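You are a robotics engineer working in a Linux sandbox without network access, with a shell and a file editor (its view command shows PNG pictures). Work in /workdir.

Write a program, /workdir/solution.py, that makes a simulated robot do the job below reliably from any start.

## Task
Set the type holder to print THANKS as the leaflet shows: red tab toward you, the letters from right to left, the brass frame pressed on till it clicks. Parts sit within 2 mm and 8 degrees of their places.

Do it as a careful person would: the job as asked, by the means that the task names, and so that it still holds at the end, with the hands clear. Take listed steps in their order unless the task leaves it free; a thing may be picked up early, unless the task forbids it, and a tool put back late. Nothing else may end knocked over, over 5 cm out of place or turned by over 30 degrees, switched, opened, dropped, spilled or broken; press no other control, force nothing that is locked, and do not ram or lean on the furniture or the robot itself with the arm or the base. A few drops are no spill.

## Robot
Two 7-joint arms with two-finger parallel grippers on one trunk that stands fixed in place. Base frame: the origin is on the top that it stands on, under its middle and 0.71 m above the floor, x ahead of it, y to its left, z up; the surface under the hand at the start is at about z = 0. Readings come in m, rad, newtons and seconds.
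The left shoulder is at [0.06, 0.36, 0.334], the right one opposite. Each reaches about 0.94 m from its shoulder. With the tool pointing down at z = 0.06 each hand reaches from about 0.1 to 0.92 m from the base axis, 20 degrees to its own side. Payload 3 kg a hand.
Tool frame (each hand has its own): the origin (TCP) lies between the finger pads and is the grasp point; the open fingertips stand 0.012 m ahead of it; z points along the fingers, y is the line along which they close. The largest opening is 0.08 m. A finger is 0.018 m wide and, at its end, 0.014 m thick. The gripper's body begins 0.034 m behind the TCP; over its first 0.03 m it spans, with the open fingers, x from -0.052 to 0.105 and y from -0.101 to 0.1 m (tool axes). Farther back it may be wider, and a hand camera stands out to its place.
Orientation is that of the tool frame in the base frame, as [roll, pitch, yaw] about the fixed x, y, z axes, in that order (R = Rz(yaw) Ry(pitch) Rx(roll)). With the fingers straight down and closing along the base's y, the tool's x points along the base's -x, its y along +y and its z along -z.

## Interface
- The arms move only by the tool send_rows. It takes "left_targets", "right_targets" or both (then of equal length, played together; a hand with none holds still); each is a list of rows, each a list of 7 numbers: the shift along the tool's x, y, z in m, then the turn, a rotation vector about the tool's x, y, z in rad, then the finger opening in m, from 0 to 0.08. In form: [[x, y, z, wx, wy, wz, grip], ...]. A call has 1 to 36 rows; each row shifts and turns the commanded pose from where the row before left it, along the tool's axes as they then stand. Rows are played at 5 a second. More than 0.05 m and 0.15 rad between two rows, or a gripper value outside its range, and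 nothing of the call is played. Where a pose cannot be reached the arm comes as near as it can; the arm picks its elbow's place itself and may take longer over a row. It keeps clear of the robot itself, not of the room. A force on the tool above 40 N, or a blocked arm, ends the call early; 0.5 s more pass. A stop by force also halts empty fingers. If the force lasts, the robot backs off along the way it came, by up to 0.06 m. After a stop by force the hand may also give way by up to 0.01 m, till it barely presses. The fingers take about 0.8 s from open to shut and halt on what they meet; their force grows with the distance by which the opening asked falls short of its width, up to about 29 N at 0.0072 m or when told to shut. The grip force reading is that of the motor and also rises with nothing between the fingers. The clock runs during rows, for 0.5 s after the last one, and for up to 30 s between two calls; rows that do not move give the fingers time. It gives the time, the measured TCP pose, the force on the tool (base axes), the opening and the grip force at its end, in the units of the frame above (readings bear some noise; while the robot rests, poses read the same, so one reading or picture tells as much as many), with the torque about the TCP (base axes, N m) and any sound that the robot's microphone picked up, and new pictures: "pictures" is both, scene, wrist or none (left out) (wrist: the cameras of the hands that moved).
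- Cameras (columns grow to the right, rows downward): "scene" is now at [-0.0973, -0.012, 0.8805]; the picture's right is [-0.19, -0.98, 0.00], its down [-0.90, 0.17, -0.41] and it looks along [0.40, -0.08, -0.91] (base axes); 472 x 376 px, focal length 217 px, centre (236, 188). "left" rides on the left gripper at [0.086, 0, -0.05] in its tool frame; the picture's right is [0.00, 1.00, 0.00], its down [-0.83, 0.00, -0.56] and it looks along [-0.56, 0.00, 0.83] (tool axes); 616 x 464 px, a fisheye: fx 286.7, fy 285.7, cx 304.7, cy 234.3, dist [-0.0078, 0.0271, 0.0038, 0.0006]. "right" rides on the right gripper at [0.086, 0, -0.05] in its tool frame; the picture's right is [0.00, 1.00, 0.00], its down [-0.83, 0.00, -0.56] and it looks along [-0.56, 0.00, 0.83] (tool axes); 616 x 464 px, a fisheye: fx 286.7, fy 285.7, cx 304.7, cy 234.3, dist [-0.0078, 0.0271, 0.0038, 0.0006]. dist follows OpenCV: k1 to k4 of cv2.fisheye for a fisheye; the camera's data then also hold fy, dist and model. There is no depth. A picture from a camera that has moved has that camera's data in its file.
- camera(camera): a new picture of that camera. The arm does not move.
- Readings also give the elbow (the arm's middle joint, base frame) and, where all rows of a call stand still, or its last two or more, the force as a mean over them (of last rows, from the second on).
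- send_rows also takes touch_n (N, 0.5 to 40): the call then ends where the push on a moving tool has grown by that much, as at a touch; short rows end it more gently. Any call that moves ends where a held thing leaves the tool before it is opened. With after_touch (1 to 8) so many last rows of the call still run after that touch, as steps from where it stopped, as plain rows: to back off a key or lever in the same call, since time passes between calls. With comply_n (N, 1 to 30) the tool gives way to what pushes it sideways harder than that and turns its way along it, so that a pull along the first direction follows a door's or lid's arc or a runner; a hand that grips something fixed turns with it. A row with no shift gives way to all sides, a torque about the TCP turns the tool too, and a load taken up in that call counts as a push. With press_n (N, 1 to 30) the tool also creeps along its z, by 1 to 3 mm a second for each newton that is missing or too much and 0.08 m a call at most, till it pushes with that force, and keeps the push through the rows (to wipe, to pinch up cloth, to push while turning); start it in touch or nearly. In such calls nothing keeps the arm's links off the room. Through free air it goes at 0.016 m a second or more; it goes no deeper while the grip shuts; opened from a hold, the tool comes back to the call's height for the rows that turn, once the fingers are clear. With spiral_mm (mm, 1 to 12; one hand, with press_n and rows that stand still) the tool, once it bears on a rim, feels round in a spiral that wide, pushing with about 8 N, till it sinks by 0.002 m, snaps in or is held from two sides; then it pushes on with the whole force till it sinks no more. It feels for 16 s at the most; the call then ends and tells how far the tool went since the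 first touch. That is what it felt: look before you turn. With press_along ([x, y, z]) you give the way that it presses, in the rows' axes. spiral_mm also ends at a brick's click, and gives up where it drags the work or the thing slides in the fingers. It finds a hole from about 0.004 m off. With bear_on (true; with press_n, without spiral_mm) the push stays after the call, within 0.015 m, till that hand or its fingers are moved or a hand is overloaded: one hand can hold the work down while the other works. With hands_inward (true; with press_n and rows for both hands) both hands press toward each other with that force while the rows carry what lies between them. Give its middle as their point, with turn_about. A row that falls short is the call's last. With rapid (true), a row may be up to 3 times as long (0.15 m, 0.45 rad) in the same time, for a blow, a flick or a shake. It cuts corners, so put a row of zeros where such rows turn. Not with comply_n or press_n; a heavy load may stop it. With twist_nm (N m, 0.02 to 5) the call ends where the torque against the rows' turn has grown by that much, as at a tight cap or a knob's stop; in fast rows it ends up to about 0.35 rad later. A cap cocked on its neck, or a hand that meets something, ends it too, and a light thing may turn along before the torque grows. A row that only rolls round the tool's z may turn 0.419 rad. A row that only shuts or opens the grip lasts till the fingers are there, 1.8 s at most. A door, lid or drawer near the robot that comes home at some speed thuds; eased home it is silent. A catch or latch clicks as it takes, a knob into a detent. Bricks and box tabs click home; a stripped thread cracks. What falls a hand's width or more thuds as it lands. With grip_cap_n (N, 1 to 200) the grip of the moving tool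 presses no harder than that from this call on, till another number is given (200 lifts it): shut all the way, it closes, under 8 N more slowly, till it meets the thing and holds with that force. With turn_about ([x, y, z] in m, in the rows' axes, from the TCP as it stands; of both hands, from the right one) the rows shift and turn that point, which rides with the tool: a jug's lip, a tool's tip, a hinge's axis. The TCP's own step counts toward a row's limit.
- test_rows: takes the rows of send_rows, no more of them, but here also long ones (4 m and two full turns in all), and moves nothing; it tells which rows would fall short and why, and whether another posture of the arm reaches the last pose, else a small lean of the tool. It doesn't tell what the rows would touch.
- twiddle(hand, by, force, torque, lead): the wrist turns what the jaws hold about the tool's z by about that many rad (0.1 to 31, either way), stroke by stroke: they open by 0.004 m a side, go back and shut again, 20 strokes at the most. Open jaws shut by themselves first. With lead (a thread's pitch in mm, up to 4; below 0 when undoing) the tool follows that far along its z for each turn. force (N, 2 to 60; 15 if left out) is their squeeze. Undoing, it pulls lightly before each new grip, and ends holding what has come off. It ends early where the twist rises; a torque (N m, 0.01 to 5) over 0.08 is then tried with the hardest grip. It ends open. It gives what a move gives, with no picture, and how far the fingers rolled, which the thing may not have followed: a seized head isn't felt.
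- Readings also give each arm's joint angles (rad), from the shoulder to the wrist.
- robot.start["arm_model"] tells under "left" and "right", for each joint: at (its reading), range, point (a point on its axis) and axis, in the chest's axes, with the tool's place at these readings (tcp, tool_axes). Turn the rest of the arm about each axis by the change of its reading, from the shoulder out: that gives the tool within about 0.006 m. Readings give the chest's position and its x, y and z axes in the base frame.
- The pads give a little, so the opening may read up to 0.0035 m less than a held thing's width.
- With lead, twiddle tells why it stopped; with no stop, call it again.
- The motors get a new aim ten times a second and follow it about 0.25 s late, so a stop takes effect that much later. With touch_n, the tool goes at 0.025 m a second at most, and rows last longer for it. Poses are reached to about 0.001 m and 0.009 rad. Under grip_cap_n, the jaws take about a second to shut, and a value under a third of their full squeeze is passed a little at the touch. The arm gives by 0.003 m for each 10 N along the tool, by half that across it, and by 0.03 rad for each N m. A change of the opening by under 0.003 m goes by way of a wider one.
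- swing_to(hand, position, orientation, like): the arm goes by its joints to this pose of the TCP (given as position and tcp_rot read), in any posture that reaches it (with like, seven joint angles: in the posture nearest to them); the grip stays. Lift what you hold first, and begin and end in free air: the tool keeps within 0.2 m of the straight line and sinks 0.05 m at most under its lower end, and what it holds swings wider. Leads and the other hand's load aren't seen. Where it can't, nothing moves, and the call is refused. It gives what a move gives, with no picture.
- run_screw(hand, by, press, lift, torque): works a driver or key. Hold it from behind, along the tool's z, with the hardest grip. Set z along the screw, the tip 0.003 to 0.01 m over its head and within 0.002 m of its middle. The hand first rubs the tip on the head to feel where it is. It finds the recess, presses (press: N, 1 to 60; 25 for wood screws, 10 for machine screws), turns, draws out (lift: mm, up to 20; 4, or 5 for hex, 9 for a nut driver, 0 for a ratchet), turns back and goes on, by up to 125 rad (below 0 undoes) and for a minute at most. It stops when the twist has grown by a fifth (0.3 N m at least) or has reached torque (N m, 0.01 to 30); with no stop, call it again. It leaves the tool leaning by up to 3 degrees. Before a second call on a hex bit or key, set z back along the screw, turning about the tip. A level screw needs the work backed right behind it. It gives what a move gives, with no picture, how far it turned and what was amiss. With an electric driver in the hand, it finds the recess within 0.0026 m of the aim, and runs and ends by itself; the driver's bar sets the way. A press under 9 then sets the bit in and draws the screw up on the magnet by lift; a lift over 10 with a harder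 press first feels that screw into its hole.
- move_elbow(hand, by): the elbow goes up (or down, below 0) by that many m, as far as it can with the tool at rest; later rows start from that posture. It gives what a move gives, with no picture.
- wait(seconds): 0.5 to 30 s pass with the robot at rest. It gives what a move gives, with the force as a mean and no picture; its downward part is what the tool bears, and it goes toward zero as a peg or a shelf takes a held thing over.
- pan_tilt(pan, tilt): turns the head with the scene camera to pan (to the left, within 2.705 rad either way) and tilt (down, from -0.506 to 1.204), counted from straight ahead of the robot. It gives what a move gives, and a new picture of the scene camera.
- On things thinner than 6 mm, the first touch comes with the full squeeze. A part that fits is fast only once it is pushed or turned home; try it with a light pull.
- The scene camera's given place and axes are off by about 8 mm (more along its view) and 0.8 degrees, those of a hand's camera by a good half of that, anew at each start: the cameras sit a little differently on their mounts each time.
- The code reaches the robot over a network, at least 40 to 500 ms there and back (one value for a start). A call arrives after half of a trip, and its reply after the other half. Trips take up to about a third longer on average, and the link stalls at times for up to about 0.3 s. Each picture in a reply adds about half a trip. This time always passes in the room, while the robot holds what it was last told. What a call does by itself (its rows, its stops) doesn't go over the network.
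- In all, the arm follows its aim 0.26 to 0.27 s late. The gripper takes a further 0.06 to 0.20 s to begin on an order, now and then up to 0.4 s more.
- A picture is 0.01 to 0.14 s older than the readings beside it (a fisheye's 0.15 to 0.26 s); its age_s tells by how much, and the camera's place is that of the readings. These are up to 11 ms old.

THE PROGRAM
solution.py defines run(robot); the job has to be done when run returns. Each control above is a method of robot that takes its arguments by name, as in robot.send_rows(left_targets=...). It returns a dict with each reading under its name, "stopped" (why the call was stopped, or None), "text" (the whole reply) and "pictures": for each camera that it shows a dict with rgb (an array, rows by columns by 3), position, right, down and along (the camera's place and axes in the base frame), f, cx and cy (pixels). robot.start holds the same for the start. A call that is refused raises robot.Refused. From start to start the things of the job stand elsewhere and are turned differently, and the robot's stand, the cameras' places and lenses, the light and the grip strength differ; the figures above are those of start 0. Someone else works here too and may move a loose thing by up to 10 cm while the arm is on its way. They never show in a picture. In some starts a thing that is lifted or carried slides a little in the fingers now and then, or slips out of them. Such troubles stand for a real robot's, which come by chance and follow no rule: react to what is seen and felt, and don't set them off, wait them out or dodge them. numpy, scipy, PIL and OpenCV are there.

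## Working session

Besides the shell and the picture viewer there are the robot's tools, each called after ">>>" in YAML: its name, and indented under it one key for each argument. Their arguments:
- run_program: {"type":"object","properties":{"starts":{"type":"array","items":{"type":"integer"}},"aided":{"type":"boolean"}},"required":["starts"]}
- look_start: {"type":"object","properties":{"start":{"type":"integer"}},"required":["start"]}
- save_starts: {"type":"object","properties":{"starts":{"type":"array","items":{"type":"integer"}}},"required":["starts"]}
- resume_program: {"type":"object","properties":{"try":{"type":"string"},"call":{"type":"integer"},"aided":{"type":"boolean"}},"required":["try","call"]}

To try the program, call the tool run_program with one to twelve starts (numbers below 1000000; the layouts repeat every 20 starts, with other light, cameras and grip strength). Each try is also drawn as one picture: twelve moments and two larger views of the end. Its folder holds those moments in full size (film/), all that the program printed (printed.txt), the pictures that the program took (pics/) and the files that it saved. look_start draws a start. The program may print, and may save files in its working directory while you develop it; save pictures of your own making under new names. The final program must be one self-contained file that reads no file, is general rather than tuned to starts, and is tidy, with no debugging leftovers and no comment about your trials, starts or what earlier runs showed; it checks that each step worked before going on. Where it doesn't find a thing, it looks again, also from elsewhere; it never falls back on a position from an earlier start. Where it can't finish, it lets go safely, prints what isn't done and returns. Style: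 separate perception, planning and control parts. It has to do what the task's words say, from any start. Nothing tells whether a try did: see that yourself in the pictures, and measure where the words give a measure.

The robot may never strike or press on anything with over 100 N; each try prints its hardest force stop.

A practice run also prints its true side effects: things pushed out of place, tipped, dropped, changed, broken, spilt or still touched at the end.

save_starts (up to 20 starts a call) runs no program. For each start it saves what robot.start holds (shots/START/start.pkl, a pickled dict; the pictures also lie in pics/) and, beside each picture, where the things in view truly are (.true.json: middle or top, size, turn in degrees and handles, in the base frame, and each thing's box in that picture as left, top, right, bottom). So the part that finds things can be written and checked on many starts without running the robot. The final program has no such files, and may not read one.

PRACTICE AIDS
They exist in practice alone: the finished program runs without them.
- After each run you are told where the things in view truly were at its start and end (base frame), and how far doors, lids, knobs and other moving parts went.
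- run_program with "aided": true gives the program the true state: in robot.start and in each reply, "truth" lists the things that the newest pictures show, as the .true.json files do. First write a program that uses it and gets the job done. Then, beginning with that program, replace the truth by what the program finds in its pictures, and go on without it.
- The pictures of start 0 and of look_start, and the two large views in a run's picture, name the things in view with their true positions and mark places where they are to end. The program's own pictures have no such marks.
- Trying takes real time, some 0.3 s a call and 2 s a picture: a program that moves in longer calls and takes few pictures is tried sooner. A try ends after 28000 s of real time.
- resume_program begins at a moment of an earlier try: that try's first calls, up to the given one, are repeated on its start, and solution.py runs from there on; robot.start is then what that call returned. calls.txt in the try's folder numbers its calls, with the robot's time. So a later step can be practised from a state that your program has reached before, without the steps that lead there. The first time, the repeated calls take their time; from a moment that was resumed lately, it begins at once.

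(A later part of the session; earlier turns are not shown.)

>>> run_program:
  starts: [0,1,2,3,4,5,6,7,8,9]
  aided: true

```text
start 0: the program ran to its end; ended at 39 s after 16 calls; force stops 0; side effects: none; picture: runs/011_start0/film.png
truly, at the start (base frame, m): type holder middle [0.23, -0.052, 0.023], turned -86.0 degrees; letter t block middle [0.467, 0.093, 0.014], turned 44.0 degrees; letter h block middle [0.222, -0.178, 0.026], turned -130.0 degrees; letter a block middle [0.457, -0.025, 0.014], turned -88.0 degrees; letter n block middle [0.468, -0.08, 0.014], turned -73.0 degrees; letter k block middle [0.298, 0.109, 0.01], turned 99.0 degrees; letter s block middle [0.46, -0.132, 0.014], turned 100.0 degrees; brass frame middle [0.159, -0.057, 0.02], turned -86.0 degrees; stamp leaflet middle [0.637, 0.089, 0.133], turned -90.0 degrees; flask lid middle [0.717, -0.188, 0.147], turned -90.0 degrees; phone stand middle [0.402, -0.273, 0.037], turned -114.0 degrees; olive gel pen cap middle [0.4, 0.114, 0.004], turned 81.0 degrees; vacuum flask middle [0.717, -0.188, 0.073], turned -90.0 degrees; letter l block middle [0.38, -0.072, 0.026], turned -86.0 degrees; letter e block middle [0.313, -0.017, 0.026], turned -86.0 degrees; frosted gel pen cap middle [0.319, 0.137, 0.004], turned -102.0 degrees
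truly, at the end (base frame, m): type holder middle [0.23, -0.052, 0.023], turned -86.0 degrees; letter t block middle [0.467, 0.093, 0.014], turned 44.0 degrees; letter h block middle [0.222, -0.178, 0.026], turned -130.0 degrees; letter a block middle [0.457, -0.025, 0.014], turned -88.0 degrees; letter n block middle [0.468, -0.08, 0.014], turned -73.0 degrees; letter k block middle [0.298, 0.109, 0.01], turned 99.0 degrees; letter s block middle [0.46, -0.132, 0.014], turned 100.0 degrees; brass frame middle [0.159, -0.057, 0.02], turned -86.0 degrees; frosted gel pen cap middle [0.319, 0.137, 0.004], turned -102.0 degrees; thick marker cap middle [0.292, 0.163, 0.007], turned -125.0 degrees; rollerball cap middle [0.254, 0.158, 0.005], turned 12.0 degrees; clipped twin-tip pen cap middle [0.263, 0.172, 0.005], turned -158.0 degrees; peach gel pen cap middle [0.307, 0.194, 0.005], turned -170.0 degrees; letter e block middle [0.313, -0.017, 0.026], turned -86.0 degrees; brush pen cap middle [0.221, 0.186, 0.005], turned -137.0 degrees; olive gel pen cap middle [0.4, 0.114, 0.004], turned 81.0 degrees
[]
board 0.2526758728027344 -0.025489624023437463 [0.28538904 0.29995209]
SHORT [ 0.31049721 -0.17548962  0.20842983] [ 0.3044 -0.1777  0.2092]
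[0.267, -0.342, 0.271, 2.728, 0.316, 1.14, 0.316]
[0.225, -0.086, 0.325, 2.435, 0.124, 0.913, 0.463]
[0.363, -0.052, 0.438, 2.407, 0.394, 1.171, 0.572]
[0.421, 0.262, 0.407, 2.023, -0.002, 0.97, 0.824]
[0.506, 0.332, 0.527, 2.0, 0.213, 1.082, 0.908]
[0.468, -0.218, 0.539, 2.648, 0.445, 0.894, 0.672]
[0.41, 0.026, 0.48, 2.588, 0.344, 0.897, 0.45]
[0.614, -0.246, 0.476, 2.923, 0.253, 0.452, -0.721]
[0.557, -0.211, 0.648, 2.868, -0.494, 0.483, -1.155]

start 1: the program ran to its end; ended at 51 s after 20 calls; force stops 0; side effects: none; picture: runs/011_start1/film.png
truly, at the start (base frame, m): type holder middle [0.234, -0.063, 0.023], turned -93.0 degrees; letter t block middle [0.299, 0.109, 0.012], turned -175.0 degrees; letter h block middle [0.457, 0.058, 0.014], turned 175.0 degrees; letter a block middle [0.459, -0.175, 0.014], turned 29.0 degrees; letter n block middle [0.461, 0.097, 0.01], turned 74.0 degrees; letter k block middle [0.186, 0.098, 0.012], turned -160.0 degrees; letter s block middle [0.319, -0.004, 0.026], turned -91.0 degrees; brass frame middle [0.162, -0.06, 0.02], turned -93.0 degrees; flask lid middle [0.717, -0.188, 0.147], turned -90.0 degrees; vacuum flask middle [0.717, -0.188, 0.073], turned -90.0 degrees; stamp leaflet middle [0.618, 0.13, 0.133], turned -97.0 degrees; remote control middle [0.679, -0.242, 0.007], turned -99.0 degrees; frosted glass bowl middle [0.693, -0.37, 0.021], turned -90.0 degrees; phone stand middle [0.402, -0.273, 0.037], turned -114.0 degrees; long grey twin marker cap middle [0.313, 0.277, 0.012], turned -88.0 degrees; olive gel pen cap middle [0.397, 0.094, 0.004], turned -99.0 degrees
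truly, at the end (base frame, m): type holder middle [0.234, -0.063, 0.023], turned -93.0 degrees; letter t block middle [0.299, 0.109, 0.012], turned -175.0 degrees; letter h block middle [0.457, 0.058, 0.014], turned 175.0 degrees; letter a block middle [0.459, -0.175, 0.014], turned 29.0 degrees; letter n block middle [0.461, 0.097, 0.01], turned 74.0 degrees; letter k block middle [0.186, 0.098, 0.012], turned -160.0 degrees; letter s block middle [0.319, -0.004, 0.026], turned -91.0 degrees; brass frame middle [0.162, -0.06, 0.02], turned -93.0 degrees; rollerball cap middle [0.254, 0.158, 0.005], turned 12.0 degrees; brush pen cap middle [0.221, 0.186, 0.005], turned -137.0 degrees; clipped twin-tip pen cap middle [0.263, 0.172, 0.005], turned -158.0 degrees; thick marker cap middle [0.292, 0.163, 0.007], turned -125.0 degrees; short black twin marker cap middle [0.208, 0.232, 0.004], turned 90.0 degrees; frosted gel pen cap middle [0.319, 0.137, 0.004], turned -101.0 degrees; short double marker cap middle [0.258, 0.216, 0.004], turned 123.0 degrees; black gel pen middle [0.248, 0.242, 0.004], turned -90.0 degrees
truly, parts that move: pen button slides from 0 (shut) to 5 (open) mm: -0 at the start, -0 to -0 on the way, -0 at the end
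[]
board 0.2748313598632813 -0.041890747070312484 [0.29775409 0.29113736]
[0.216, -0.281, 0.244, 2.679, 0.269, 1.134, 0.278]
[0.201, -0.045, 0.293, 2.388, 0.101, 0.925, 0.426]
[0.332, -0.042, 0.408, 2.381, 0.363, 1.199, 0.538]
[0.393, 0.258, 0.387, 2.018, 0.005, 0.984, 0.77]
[0.476, 0.321, 0.506, 2.007, 0.218, 1.098, 0.855]
[0.433, -0.223, 0.499, 2.646, 0.419, 0.909, 0.616]
[0.403, 0.007, 0.466, 2.601, 0.347, 0.909, 0.429]
[0.616, -0.265, 0.452, 2.941, 0.26, 0.456, -0.749]
[0.55, -0.236, 0.639, 2.894, -0.482, 0.466, -1.178]

start 2: the program ran to its end; ended at 48 s after 16 calls; force stops 0; side effects: none; picture: runs/011_start2/film.png
truly, at the start (base frame, m): type holder middle [0.245, 0.06, 0.023], turned -90.0 degrees; letter t block middle [0.457, -0.094, 0.014], turned 60.0 degrees; letter h block middle [0.474, 0.045, 0.014], turned 102.0 degrees; letter a block middle [0.469, 0.182, 0.014], turned 51.0 degrees; letter n block middle [0.311, -0.1, 0.012], turned -161.0 degrees; letter k block middle [0.216, -0.053, 0.026], turned 97.0 degrees; letter s block middle [0.325, 0.021, 0.026], turned 133.0 degrees; brass frame middle [0.173, 0.06, 0.02], turned -90.0 degrees; flask lid middle [0.717, -0.088, 0.147], turned -90.0 degrees; vacuum flask middle [0.717, -0.088, 0.073], turned -90.0 degrees; stamp leaflet middle [0.624, 0.191, 0.133], turned -94.0 degrees; remote control middle [0.679, -0.142, 0.007], turned -99.0 degrees; frosted glass bowl middle [0.693, -0.27, 0.021], turned -90.0 degrees; olive gel pen cap middle [0.4, 0.214, 0.004], turned 81.0 degrees; frosted gel pen cap middle [0.319, 0.237, 0.004], turned -102.0 degrees; plain twin-tip pen cap middle [0.322, 0.312, 0.004], turned -142.0 degrees
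truly, at the end (base frame, m): type holder middle [0.245, 0.06, 0.023], turned -90.0 degrees; letter t block middle [0.457, -0.094, 0.014], turned 60.0 degrees; letter h block middle [0.474, 0.045, 0.014], turned 102.0 degrees; letter a block middle [0.469, 0.182, 0.014], turned 51.0 degrees; letter n block middle [0.311, -0.1, 0.012], turned -161.0 degrees; letter k block middle [0.216, -0.053, 0.026], turned 97.0 degrees; letter s block middle [0.325, 0.021, 0.026], turned 133.0 degrees; brass frame middle [0.173, 0.06, 0.02], turned -90.0 degrees; phone stand middle [0.402, -0.173, 0.037], turned -114.0 degrees; scribble pad middle [0.225, -0.235, 0.005], turned -94.0 degrees; letter l block middle [0.393, 0.03, 0.026], turned -90.0 degrees; stamp work board middle [0.285, 0.06, 0.006], turned -90.0 degrees; letter e block middle [0.33, 0.09, 0.026], turned -90.0 degrees; olive gel pen cap middle [0.4, 0.214, 0.004], turned 81.0 degrees; frosted gel pen cap middle [0.319, 0.237, 0.004], turned -102.0 degrees; rollerball cap middle [0.254, 0.258, 0.005], turned 12.0 degrees
[]
board 0.29 0.062000000000000055 [0.256 0.288]
[0.314, -0.075, 0.34, 2.468, 0.307, 1.105, 0.461]
[0.321, 0.15, 0.332, 2.155, 0.044, 0.955, 0.628]
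[0.417, 0.211, 0.459, 2.098, 0.302, 1.19, 0.724]
[0.56, 0.517, 0.353, 1.637, -0.07, 1.107, 0.913]
[0.639, 0.602, 0.464, 1.597, 0.112, 1.204, 1.005]
[0.517, 0.07, 0.508, 2.353, 0.264, 0.894, 0.84]
[0.508, 0.29, 0.497, 2.262, 0.223, 0.934, 0.668]
[0.483, 0.063, 0.628, 2.594, -0.073, 0.501, -0.398]
[0.581, 0.143, 0.658, 2.484, -0.726, 0.681, -0.958]

start 3: the program ran to its end; ended at 47 s after 16 calls; force stops 0; side effects: none; picture: runs/011_start3/film.png
truly, at the start (base frame, m): type holder middle [0.254, -0.125, 0.023], turned -94.0 degrees; letter t block middle [0.354, -0.192, 0.014], turned -112.0 degrees; letter h block middle [0.405, -0.197, 0.01], turned 65.0 degrees; letter a block middle [0.155, -0.09, 0.026], turned 24.0 degrees; letter n block middle [0.375, 0.131, 0.014], turned -64.0 degrees; letter k block middle [0.378, -0.145, 0.026], turned 177.0 degrees; letter s block middle [0.363, 0.086, 0.026], turned 90.0 degrees; brass frame middle [0.183, 0.026, 0.02], turned 1.0 degrees; stamp leaflet middle [0.571, 0.069, 0.133], turned -89.0 degrees; flask lid middle [0.717, -0.188, 0.147], turned -90.0 degrees; vacuum flask middle [0.717, -0.188, 0.073], turned -90.0 degrees; phone stand middle [0.402, -0.273, 0.037], turned -114.0 degrees; remote control middle [0.679, -0.242, 0.007], turned -99.0 degrees; frosted glass bowl middle [0.693, -0.37, 0.021], turned -90.0 degrees; olive gel pen cap middle [0.401, 0.112, 0.004], turned 87.0 degrees; letter l block middle [0.393, -0.07, 0.026], turned -90.0 degrees
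truly, at the end (base frame, m): type holder middle [0.254, -0.125, 0.023], turned -94.0 degrees; letter t block middle [0.354, -0.192, 0.014], turned -112.0 degrees; letter h block middle [0.405, -0.197, 0.01], turned 65.0 degrees; letter a block middle [0.155, -0.09, 0.026], turned 24.0 degrees; letter n block middle [0.375, 0.131, 0.014], turned -64.0 degrees; letter k block middle [0.378, -0.145, 0.026], turned 177.0 degrees; letter s block middle [0.363, 0.086, 0.026], turned 90.0 degrees; brass frame middle [0.183, 0.026, 0.02], turned 1.0 degrees; phone stand middle [0.402, -0.273, 0.037], turned -114.0 degrees; letter l block middle [0.393, -0.07, 0.026], turned -90.0 degrees; stamp work board middle [0.285, -0.04, 0.006], turned -90.0 degrees; letter e block middle [0.33, -0.01, 0.026], turned -90.0 degrees; scribble pad middle [0.225, -0.335, 0.005], turned -94.0 degrees; remote control middle [0.679, -0.242, 0.007], turned -99.0 degrees; vacuum flask middle [0.717, -0.188, 0.073], turned -90.0 degrees; stamp leaflet middle [0.571, 0.069, 0.133], turned -89.0 degrees
[]
board 0.258 -0.07199999999999995 [0.292 0.32 ]
[0.232, -0.365, 0.175, 2.756, 0.236, 1.148, 0.241]
[0.215, -0.122, 0.237, 2.477, 0.112, 0.913, 0.374]
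[0.361, -0.131, 0.351, 2.48, 0.377, 1.201, 0.49]
[0.389, 0.168, 0.368, 2.136, 0.04, 0.953, 0.731]
[0.476, 0.22, 0.485, 2.131, 0.269, 1.077, 0.806]
[0.468, -0.326, 0.457, 2.745, 0.456, 0.93, 0.572]
[0.365, -0.066, 0.36, 2.688, 0.304, 0.923, 0.307]
[0.239, -0.447, 0.789, 3.032, 0.646, 0.531, -1.173]
[0.11, -0.654, 1.328, 3.033, 0.712, 0.443, -2.098]

start 4: the program ran to its end; ended at 47 s after 18 calls; force stops 0; side effects: none; picture: runs/011_start4/film.png
truly, at the start (base frame, m): type holder middle [0.248, -0.045, 0.023], turned -91.0 degrees; letter t block middle [0.471, -0.096, 0.014], turned 110.0 degrees; letter h block middle [0.476, 0.039, 0.014], turned -168.0 degrees; letter a block middle [0.459, 0.002, 0.01], turned -87.0 degrees; letter n block middle [0.356, -0.156, 0.026], turned -41.0 degrees; letter k block middle [0.231, 0.084, 0.026], turned -11.0 degrees; letter s block middle [0.347, 0.145, 0.018], turned 128.0 degrees; brass frame middle [0.158, -0.042, 0.02], turned -105.0 degrees; stamp leaflet middle [0.617, 0.126, 0.133], turned -95.0 degrees; flask lid middle [0.717, -0.188, 0.147], turned -90.0 degrees; vacuum flask middle [0.717, -0.188, 0.073], turned -90.0 degrees; phone stand middle [0.402, -0.273, 0.037], turned -114.0 degrees; letter l block middle [0.396, -0.077, 0.026], turned -91.0 degrees; remote control middle [0.679, -0.242, 0.007], turned -99.0 degrees; frosted glass bowl middle [0.693, -0.37, 0.021], turned -90.0 degrees; olive gel pen cap middle [0.4, 0.114, 0.004], turned 81.0 degrees
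truly, at the end (base frame, m): type holder middle [0.248, -0.045, 0.023], turned -91.0 degrees; letter t block middle [0.471, -0.096, 0.014], turned 110.0 degrees; letter h block middle [0.476, 0.039, 0.014], turned -168.0 degrees; letter a block middle [0.459, 0.002, 0.01], turned -87.0 degrees; letter n block middle [0.356, -0.156, 0.026], turned -41.0 degrees; letter k block middle [0.231, 0.084, 0.026], turned -11.0 degrees; letter s block middle [0.347, 0.145, 0.018], turned 128.0 degrees; brass frame middle [0.158, -0.042, 0.02], turned -105.0 degrees; frosted gel pen cap middle [0.319, 0.137, 0.004], turned -102.0 degrees; thick marker cap middle [0.292, 0.163, 0.007], turned -125.0 degrees; olive gel pen cap middle [0.4, 0.114, 0.004], turned 81.0 degrees; peach gel pen cap middle [0.307, 0.194, 0.005], turned -170.0 degrees; plain twin-tip pen cap middle [0.322, 0.212, 0.004], turned -142.0 degrees; rollerball cap middle [0.254, 0.158, 0.005], turned 12.0 degrees; clipped twin-tip pen cap middle [0.263, 0.172, 0.005], turned -158.0 degrees; long black twin marker cap middle [0.312, 0.231, 0.004], turned -90.0 degrees
[]
board 0.30003431701660155 -0.04563110351562499 [0.25360277 0.33038754]
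[0.302, -0.216, 0.119, 2.618, 0.211, 1.134, 0.284]
[0.3, 0.012, 0.159, 2.32, 0.073, 0.937, 0.414]
[0.419, 0.007, 0.283, 2.332, 0.326, 1.206, 0.524]
[0.485, 0.293, 0.265, 1.957, 0.023, 1.004, 0.731]
[0.552, 0.342, 0.384, 1.958, 0.232, 1.131, 0.805]
[0.496, -0.171, 0.372, 2.613, 0.349, 0.909, 0.613]
[0.499, 0.066, 0.37, 2.539, 0.323, 0.908, 0.454]
[0.637, -0.19, 0.396, 2.878, 0.169, 0.445, -0.698]
[0.604, -0.148, 0.539, 2.817, -0.592, 0.499, -1.126]

start 5: the program ran to its end; ended at 55 s after 18 calls; force stops 0; side effects: none; picture: runs/011_start5/film.png
truly, at the start (base frame, m): type holder middle [0.306, 0.18, 0.023], turned -97.0 degrees; letter t block middle [0.287, 0.048, 0.026], turned -34.0 degrees; letter h block middle [0.426, -0.014, 0.026], turned -61.0 degrees; letter a block middle [0.505, 0.019, 0.01], turned 89.0 degrees; letter n block middle [0.501, 0.145, 0.014], turned 64.0 degrees; letter k block middle [0.515, -0.028, 0.012], turned -106.0 degrees; letter s block middle [0.398, 0.264, 0.014], turned 14.0 degrees; brass frame middle [0.223, 0.11, 0.02], turned -90.0 degrees; flask lid middle [0.767, -0.038, 0.147], turned -90.0 degrees; long grey twin marker cap middle [0.363, 0.427, 0.012], turned -88.0 degrees; sketching pencil guard middle [0.373, 0.409, 0.004], turned -90.0 degrees; charcoal pencil guard middle [0.369, 0.443, 0.004], turned -88.0 degrees; long red twin marker cap middle [0.362, 0.434, 0.005], turned -88.0 degrees; blue gel pen cap middle [0.35, 0.416, 0.009], turned -89.0 degrees; long fine liner cap middle [0.361, 0.401, 0.005], turned -90.0 degrees; long black twin marker cap middle [0.362, 0.381, 0.004], turned -90.0 degrees
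truly, at the end (base frame, m): type holder middle [0.306, 0.18, 0.023], turned -97.0 degrees; letter t block middle [0.287, 0.048, 0.026], turned -34.0 degrees; letter h block middle [0.426, -0.014, 0.026], turned -61.0 degrees; letter a block middle [0.505, 0.019, 0.01], turned 89.0 degrees; letter n block middle [0.501, 0.145, 0.014], turned 64.0 degrees; letter k block middle [0.556, -0.07, 0.012], turned -127.0 degrees; letter s block middle [0.398, 0.264, 0.014], turned 14.0 degrees; brass frame middle [0.223, 0.11, 0.02], turned -90.0 degrees; phone stand middle [0.452, -0.123, 0.037], turned -114.0 degrees; letter l block middle [0.443, 0.08, 0.026], turned -90.0 degrees; letter e block middle [0.38, 0.14, 0.026], turned -90.0 degrees; remote control middle [0.729, -0.092, 0.007], turned -99.0 degrees; stamp work board middle [0.335, 0.11, 0.006], turned -90.0 degrees; vacuum flask middle [0.767, -0.038, 0.073], turned -90.0 degrees; scribble pad middle [0.275, -0.185, 0.005], turned -94.0 degrees; flask lid middle [0.767, -0.038, 0.147], turned -90.0 degrees
[]
board 0.346 0.11800000000000005 [0.32  0.248]
[-0.017, -0.154, 0.244, 2.548, 0.136, 1.154, 0.136]
[0.016, 0.065, 0.284, 2.257, 0.03, 0.96, 0.283]
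[0.126, 0.003, 0.387, 2.327, 0.243, 1.255, 0.384]
[0.225, 0.284, 0.384, 1.976, -0.031, 1.018, 0.618]
[0.304, 0.288, 0.492, 2.039, 0.173, 1.15, 0.705]
[0.225, -0.232, 0.436, 2.656, 0.328, 0.949, 0.414]
[0.161, -0.045, 0.368, 2.653, 0.201, 0.955, 0.201]
[0.229, -0.361, 0.443, 3.03, 0.342, 0.466, -1.23]
[-0.168, -0.812, 1.482, 3.03, 1.143, 0.508, -2.623]

start 6: the program ran to its end; ended at 42 s after 16 calls; force stops 0; side effects: none; picture: runs/011_start6/film.png
truly, at the start (base frame, m): type holder middle [0.245, 0.01, 0.023], turned -90.0 degrees; letter t block middle [0.472, 0.069, 0.014], turned 112.0 degrees; letter h block middle [0.184, -0.109, 0.026], turned -68.0 degrees; letter a block middle [0.325, 0.154, 0.014], turned -98.0 degrees; letter n block middle [0.357, 0.079, 0.026], turned -179.0 degrees; letter k block middle [0.311, -0.019, 0.026], turned 32.0 degrees; letter s block middle [0.324, -0.149, 0.012], turned 165.0 degrees; brass frame middle [0.173, 0.01, 0.02], turned -90.0 degrees; stamp leaflet middle [0.609, 0.136, 0.133], turned -88.0 degrees; phone stand middle [0.402, -0.223, 0.037], turned -114.0 degrees; flask lid middle [0.717, -0.138, 0.147], turned -90.0 degrees; frosted glass bowl middle [0.693, -0.32, 0.021], turned -90.0 degrees; olive gel pen cap middle [0.4, 0.164, 0.004], turned 81.0 degrees; remote control middle [0.679, -0.192, 0.007], turned -99.0 degrees; vacuum flask middle [0.717, -0.138, 0.073], turned -90.0 degrees; letter l block middle [0.393, -0.02, 0.026], turned -90.0 degrees
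truly, at the end (base frame, m): type holder middle [0.245, 0.01, 0.023], turned -90.0 degrees; letter t block middle [0.472, 0.069, 0.014], turned 112.0 degrees; letter h block middle [0.184, -0.109, 0.026], turned -68.0 degrees; letter a block middle [0.325, 0.154, 0.014], turned -98.0 degrees; letter n block middle [0.357, 0.079, 0.026], turned -179.0 degrees; letter k block middle [0.311, -0.019, 0.026], turned 32.0 degrees; letter s block middle [0.324, -0.149, 0.012], turned 165.0 degrees; brass frame middle [0.173, 0.01, 0.02], turned -90.0 degrees; phone stand middle [0.402, -0.223, 0.037], turned -114.0 degrees; letter l block middle [0.393, -0.02, 0.026], turned -90.0 degrees; scribble pad middle [0.225, -0.285, 0.005], turned -94.0 degrees; stamp work board middle [0.285, 0.01, 0.006], turned -90.0 degrees; letter e block middle [0.33, 0.04, 0.026], turned -90.0 degrees; olive gel pen cap middle [0.4, 0.164, 0.004], turned 81.0 degrees; frosted gel pen cap middle [0.319, 0.187, 0.004], turned -102.0 degrees; pen holder middle [0.427, 0.575, 0.051], turned -84.0 degrees
[]
board 0.28400000000000003 0.040000000000000036 [0.284 0.276]
[0.281, -0.126, 0.332, 2.525, 0.309, 1.11, 0.412]
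[0.283, 0.112, 0.34, 2.208, 0.054, 0.939, 0.588]
[0.387, 0.157, 0.468, 2.171, 0.319, 1.182, 0.688]
[0.522, 0.461, 0.374, 1.726, -0.066, 1.075, 0.902]
[0.599, 0.55, 0.483, 1.684, 0.122, 1.178, 0.988]
[0.485, 0.01, 0.525, 2.419, 0.302, 0.885, 0.796]
[0.45, 0.183, 0.496, 2.4, 0.272, 0.913, 0.578]
[0.504, -0.072, 0.586, 2.74, 0.086, 0.457, -0.553]
[0.541, -0.002, 0.653, 2.646, -0.658, 0.588, -1.03]

start 7: the program ran to its end; ended at 50 s after 18 calls; force stops 0; side effects: none; picture: runs/011_start7/film.png
truly, at the start (base frame, m): type holder middle [0.245, 0.06, 0.023], turned -90.0 degrees; letter t block middle [0.294, 0.186, 0.026], turned 71.0 degrees; letter h block middle [0.444, -0.088, 0.014], turned 158.0 degrees; letter a block middle [0.222, -0.1, 0.012], turned 163.0 degrees; letter n block middle [0.407, 0.09, 0.026], turned 21.0 degrees; letter k block middle [0.455, 0.047, 0.01], turned -86.0 degrees; letter s block middle [0.472, -0.013, 0.014], turned -9.0 degrees; brass frame middle [0.173, 0.06, 0.02], turned -90.0 degrees; flask lid middle [0.717, -0.088, 0.147], turned -90.0 degrees; stamp leaflet middle [0.637, 0.229, 0.133], turned -88.0 degrees; vacuum flask middle [0.717, -0.088, 0.073], turned -90.0 degrees; phone stand middle [0.402, -0.173, 0.037], turned -114.0 degrees; frosted glass bowl middle [0.693, -0.27, 0.021], turned -90.0 degrees; remote control middle [0.679, -0.142, 0.007], turned -99.0 degrees; olive gel pen cap middle [0.4, 0.214, 0.004], turned 81.0 degrees; letter l block middle [0.393, 0.03, 0.026], turned -90.0 degrees
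truly, at the end (base frame, m): type holder middle [0.245, 0.06, 0.023], turned -90.0 degrees; letter t block middle [0.294, 0.186, 0.026], turned 71.0 degrees; letter h block middle [0.444, -0.088, 0.014], turned 158.0 degrees; letter a block middle [0.222, -0.1, 0.012], turned 163.0 degrees; letter n block middle [0.407, 0.09, 0.026], turned 21.0 degrees; letter k block middle [0.455, 0.047, 0.01], turned -86.0 degrees; letter s block middle [0.472, -0.013, 0.014], turned -9.0 degrees; brass frame middle [0.173, 0.06, 0.02], turned -90.0 degrees; letter l block middle [0.393, 0.03, 0.026], turned -90.0 degrees; letter e block middle [0.33, 0.09, 0.026], turned -90.0 degrees; stamp work board middle [0.285, 0.06, 0.006], turned -90.0 degrees; olive gel pen cap middle [0.4, 0.214, 0.004], turned 81.0 degrees; phone stand middle [0.402, -0.173, 0.037], turned -114.0 degrees; frosted gel pen cap middle [0.319, 0.237, 0.004], turned -102.0 degrees; stamp leaflet middle [0.637, 0.229, 0.133], turned -88.0 degrees; thick marker cap middle [0.292, 0.263, 0.007], turned -125.0 degrees
[]
board 0.316 0.068 [0.324 0.252]
[0.346, -0.01, 0.288, 2.393, 0.276, 1.119, 0.466]
[0.37, 0.216, 0.269, 2.059, 0.03, 0.988, 0.618]
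[0.457, 0.269, 0.398, 2.014, 0.278, 1.216, 0.719]
[0.602, 0.583, 0.297, 1.515, -0.058, 1.155, 0.887]
[0.679, 0.663, 0.407, 1.477, 0.115, 1.264, 0.988]
[0.552, 0.12, 0.438, 2.286, 0.236, 0.911, 0.833]
[0.553, 0.281, 0.457, 2.262, 0.243, 0.939, 0.663]
[0.536, 0.061, 0.581, 2.592, -0.07, 0.497, -0.394]
[0.63, 0.14, 0.616, 2.478, -0.716, 0.689, -0.956]

start 8: the program ran to its end; ended at 39 s after 16 calls; force stops 0; side effects: none; picture: runs/011_start8/film.png
truly, at the start (base frame, m): type holder middle [0.291, 0.006, 0.023], turned -91.0 degrees; letter t block middle [0.362, 0.155, 0.01], turned -168.0 degrees; letter h block middle [0.522, 0.091, 0.014], turned 96.0 degrees; letter a block middle [0.509, 0.022, 0.014], turned 56.0 degrees; letter n block middle [0.329, -0.112, 0.026], turned 73.0 degrees; letter k block middle [0.516, -0.048, 0.014], turned 129.0 degrees; letter s block middle [0.465, 0.083, 0.026], turned 18.0 degrees; brass frame middle [0.219, 0.007, 0.02], turned -91.0 degrees; stamp leaflet middle [0.665, 0.181, 0.133], turned -93.0 degrees; phone stand middle [0.452, -0.223, 0.037], turned -114.0 degrees; flask lid middle [0.767, -0.138, 0.147], turned -90.0 degrees; olive gel pen cap middle [0.45, 0.164, 0.004], turned 81.0 degrees; letter l block middle [0.438, -0.027, 0.026], turned -91.0 degrees; frosted gel pen cap middle [0.369, 0.187, 0.004], turned -101.0 degrees; vacuum flask middle [0.767, -0.138, 0.073], turned -90.0 degrees; plain twin-tip pen cap middle [0.372, 0.262, 0.004], turned -142.0 degrees
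truly, at the end (base frame, m): type holder middle [0.291, 0.006, 0.023], turned -91.0 degrees; letter t block middle [0.362, 0.155, 0.01], turned -168.0 degrees; letter h block middle [0.522, 0.091, 0.014], turned 96.0 degrees; letter a block middle [0.509, 0.022, 0.014], turned 56.0 degrees; letter n block middle [0.329, -0.112, 0.026], turned 73.0 degrees; letter k block middle [0.516, -0.048, 0.014], turned 129.0 degrees; letter s block middle [0.465, 0.083, 0.026], turned 18.0 degrees; brass frame middle [0.219, 0.007, 0.02], turned -91.0 degrees; frosted gel pen cap middle [0.369, 0.187, 0.004], turned -101.0 degrees; thick marker cap middle [0.342, 0.213, 0.007], turned -124.0 degrees; rollerball cap middle [0.304, 0.208, 0.005], turned 12.0 degrees; clipped twin-tip pen cap middle [0.313, 0.222, 0.005], turned -158.0 degrees; letter e block middle [0.376, 0.034, 0.026], turned -91.0 degrees; olive gel pen cap middle [0.45, 0.164, 0.004], turned 81.0 degrees; peach gel pen cap middle [0.357, 0.244, 0.005], turned -170.0 degrees; plain twin-tip pen cap middle [0.372, 0.262, 0.004], turned -142.0 degrees
[]
board 0.32200003051757814 0.02199996948242189 [0.27999994 0.27999994]
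[0.15, -0.066, 0.389, 2.452, 0.262, 1.129, 0.375]
[0.178, 0.166, 0.386, 2.135, 0.017, 0.97, 0.553]
[0.276, 0.195, 0.506, 2.124, 0.265, 1.208, 0.653]
[0.44, 0.504, 0.405, 1.669, -0.103, 1.105, 0.86]
[0.496, 0.574, 0.539, 1.667, 0.068, 1.203, 0.965]
[0.339, 0.021, 0.581, 2.402, 0.267, 0.909, 0.735]
[0.318, 0.248, 0.548, 2.318, 0.182, 0.956, 0.569]
[0.307, -0.007, 0.665, 2.672, 0.003, 0.475, -0.599]
[0.382, 0.049, 0.702, 2.604, -0.738, 0.578, -1.07]

start 9: the program ran to its end; ended at 48 s after 18 calls; force stops 0; side effects: none; picture: runs/011_start9/film.png
truly, at the start (base frame, m): type holder middle [0.307, -0.003, 0.023], turned -87.0 degrees; letter t block middle [0.503, 0.035, 0.014], turned -178.0 degrees; letter h block middle [0.325, -0.123, 0.026], turned 146.0 degrees; letter a block middle [0.296, 0.161, 0.012], turned -15.0 degrees; letter n block middle [0.474, 0.109, 0.026], turned -96.0 degrees; letter k block middle [0.395, 0.178, 0.016], turned 126.0 degrees; letter s block middle [0.431, -0.081, 0.026], turned 67.0 degrees; brass frame middle [0.22, 0.092, 0.02], turned 99.0 degrees; stamp leaflet middle [0.653, 0.221, 0.133], turned -96.0 degrees; olive gel pen cap middle [0.45, 0.164, 0.004], turned 81.0 degrees; phone stand middle [0.452, -0.223, 0.037], turned -114.0 degrees; plain twin-tip pen cap middle [0.372, 0.262, 0.004], turned -142.0 degrees; sketching pencil guard middle [0.373, 0.309, 0.004], turned -90.0 degrees; long grey twin marker cap middle [0.363, 0.327, 0.012], turned -88.0 degrees; long black twin marker cap middle [0.362, 0.281, 0.004], turned -90.0 degrees; long fine liner cap middle [0.361, 0.3, 0.005], turned -90.0 degrees
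truly, at the end (base frame, m): type holder middle [0.307, -0.003, 0.023], turned -87.0 degrees; letter t block middle [0.503, 0.035, 0.014], turned -178.0 degrees; letter h block middle [0.325, -0.123, 0.026], turned 146.0 degrees; letter a block middle [0.296, 0.161, 0.012], turned -15.0 degrees; letter n block middle [0.474, 0.109, 0.026], turned -96.0 degrees; letter k block middle [0.395, 0.178, 0.016], turned 126.0 degrees; letter s block middle [0.431, -0.081, 0.026], turned 67.0 degrees; brass frame middle [0.22, 0.092, 0.02], turned 99.0 degrees; frosted gel pen cap middle [0.368, 0.187, 0.004], turned -101.0 degrees; thick marker cap middle [0.342, 0.213, 0.007], turned -125.0 degrees; olive gel pen cap middle [0.45, 0.164, 0.004], turned 81.0 degrees; peach gel pen cap middle [0.357, 0.244, 0.005], turned -170.0 degrees; rollerball cap middle [0.304, 0.208, 0.005], turned 12.0 degrees; clipped twin-tip pen cap middle [0.313, 0.222, 0.005], turned -158.0 degrees; plain twin-tip pen cap middle [0.372, 0.262, 0.004], turned -142.0 degrees; long black twin marker cap middle [0.362, 0.281, 0.004], turned -90.0 degrees
[]
board 0.35559103393554686 0.024179565429687522 [0.30941348 0.31340848]
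[0.243, 0.024, 0.265, 2.353, 0.211, 1.143, 0.384]
[0.286, 0.243, 0.255, 2.025, 0.009, 1.002, 0.531]
[0.37, 0.258, 0.377, 2.016, 0.246, 1.262, 0.637]
[0.52, 0.571, 0.293, 1.538, -0.065, 1.155, 0.808]
[0.585, 0.616, 0.403, 1.553, 0.115, 1.264, 0.902]
[0.454, 0.086, 0.415, 2.328, 0.227, 0.93, 0.719]
[0.426, 0.246, 0.401, 2.293, 0.202, 0.984, 0.511]
[0.419, 0.0, 0.508, 2.665, -0.003, 0.476, -0.642]
[0.483, 0.038, 0.553, 2.613, -0.738, 0.552, -1.114]
```

```bash
cd /workdir && sed -i 's/; print(d.last\[h+._joint angles.\])//; s/; print(\[t for t in robot.start.*$//' dev/e5.py && cat dev/base.py dev/e5.py | sed 's/^        print(f"t={s.last.*/        if np.linalg.norm(q-p)>0.008: print("SHORT",p,q)/' > solution.py && grep -n print solution.py
```

```text
39:        if extra: print('   >>',extra)
40:        if np.linalg.norm(q-p)>0.008: print("SHORT",p,q)
71:    bx,by=0.05+r[0][0]*.004,-.35+r[0][1]*.004; print('board',bx,by,np.array(r[1])*.004)
```

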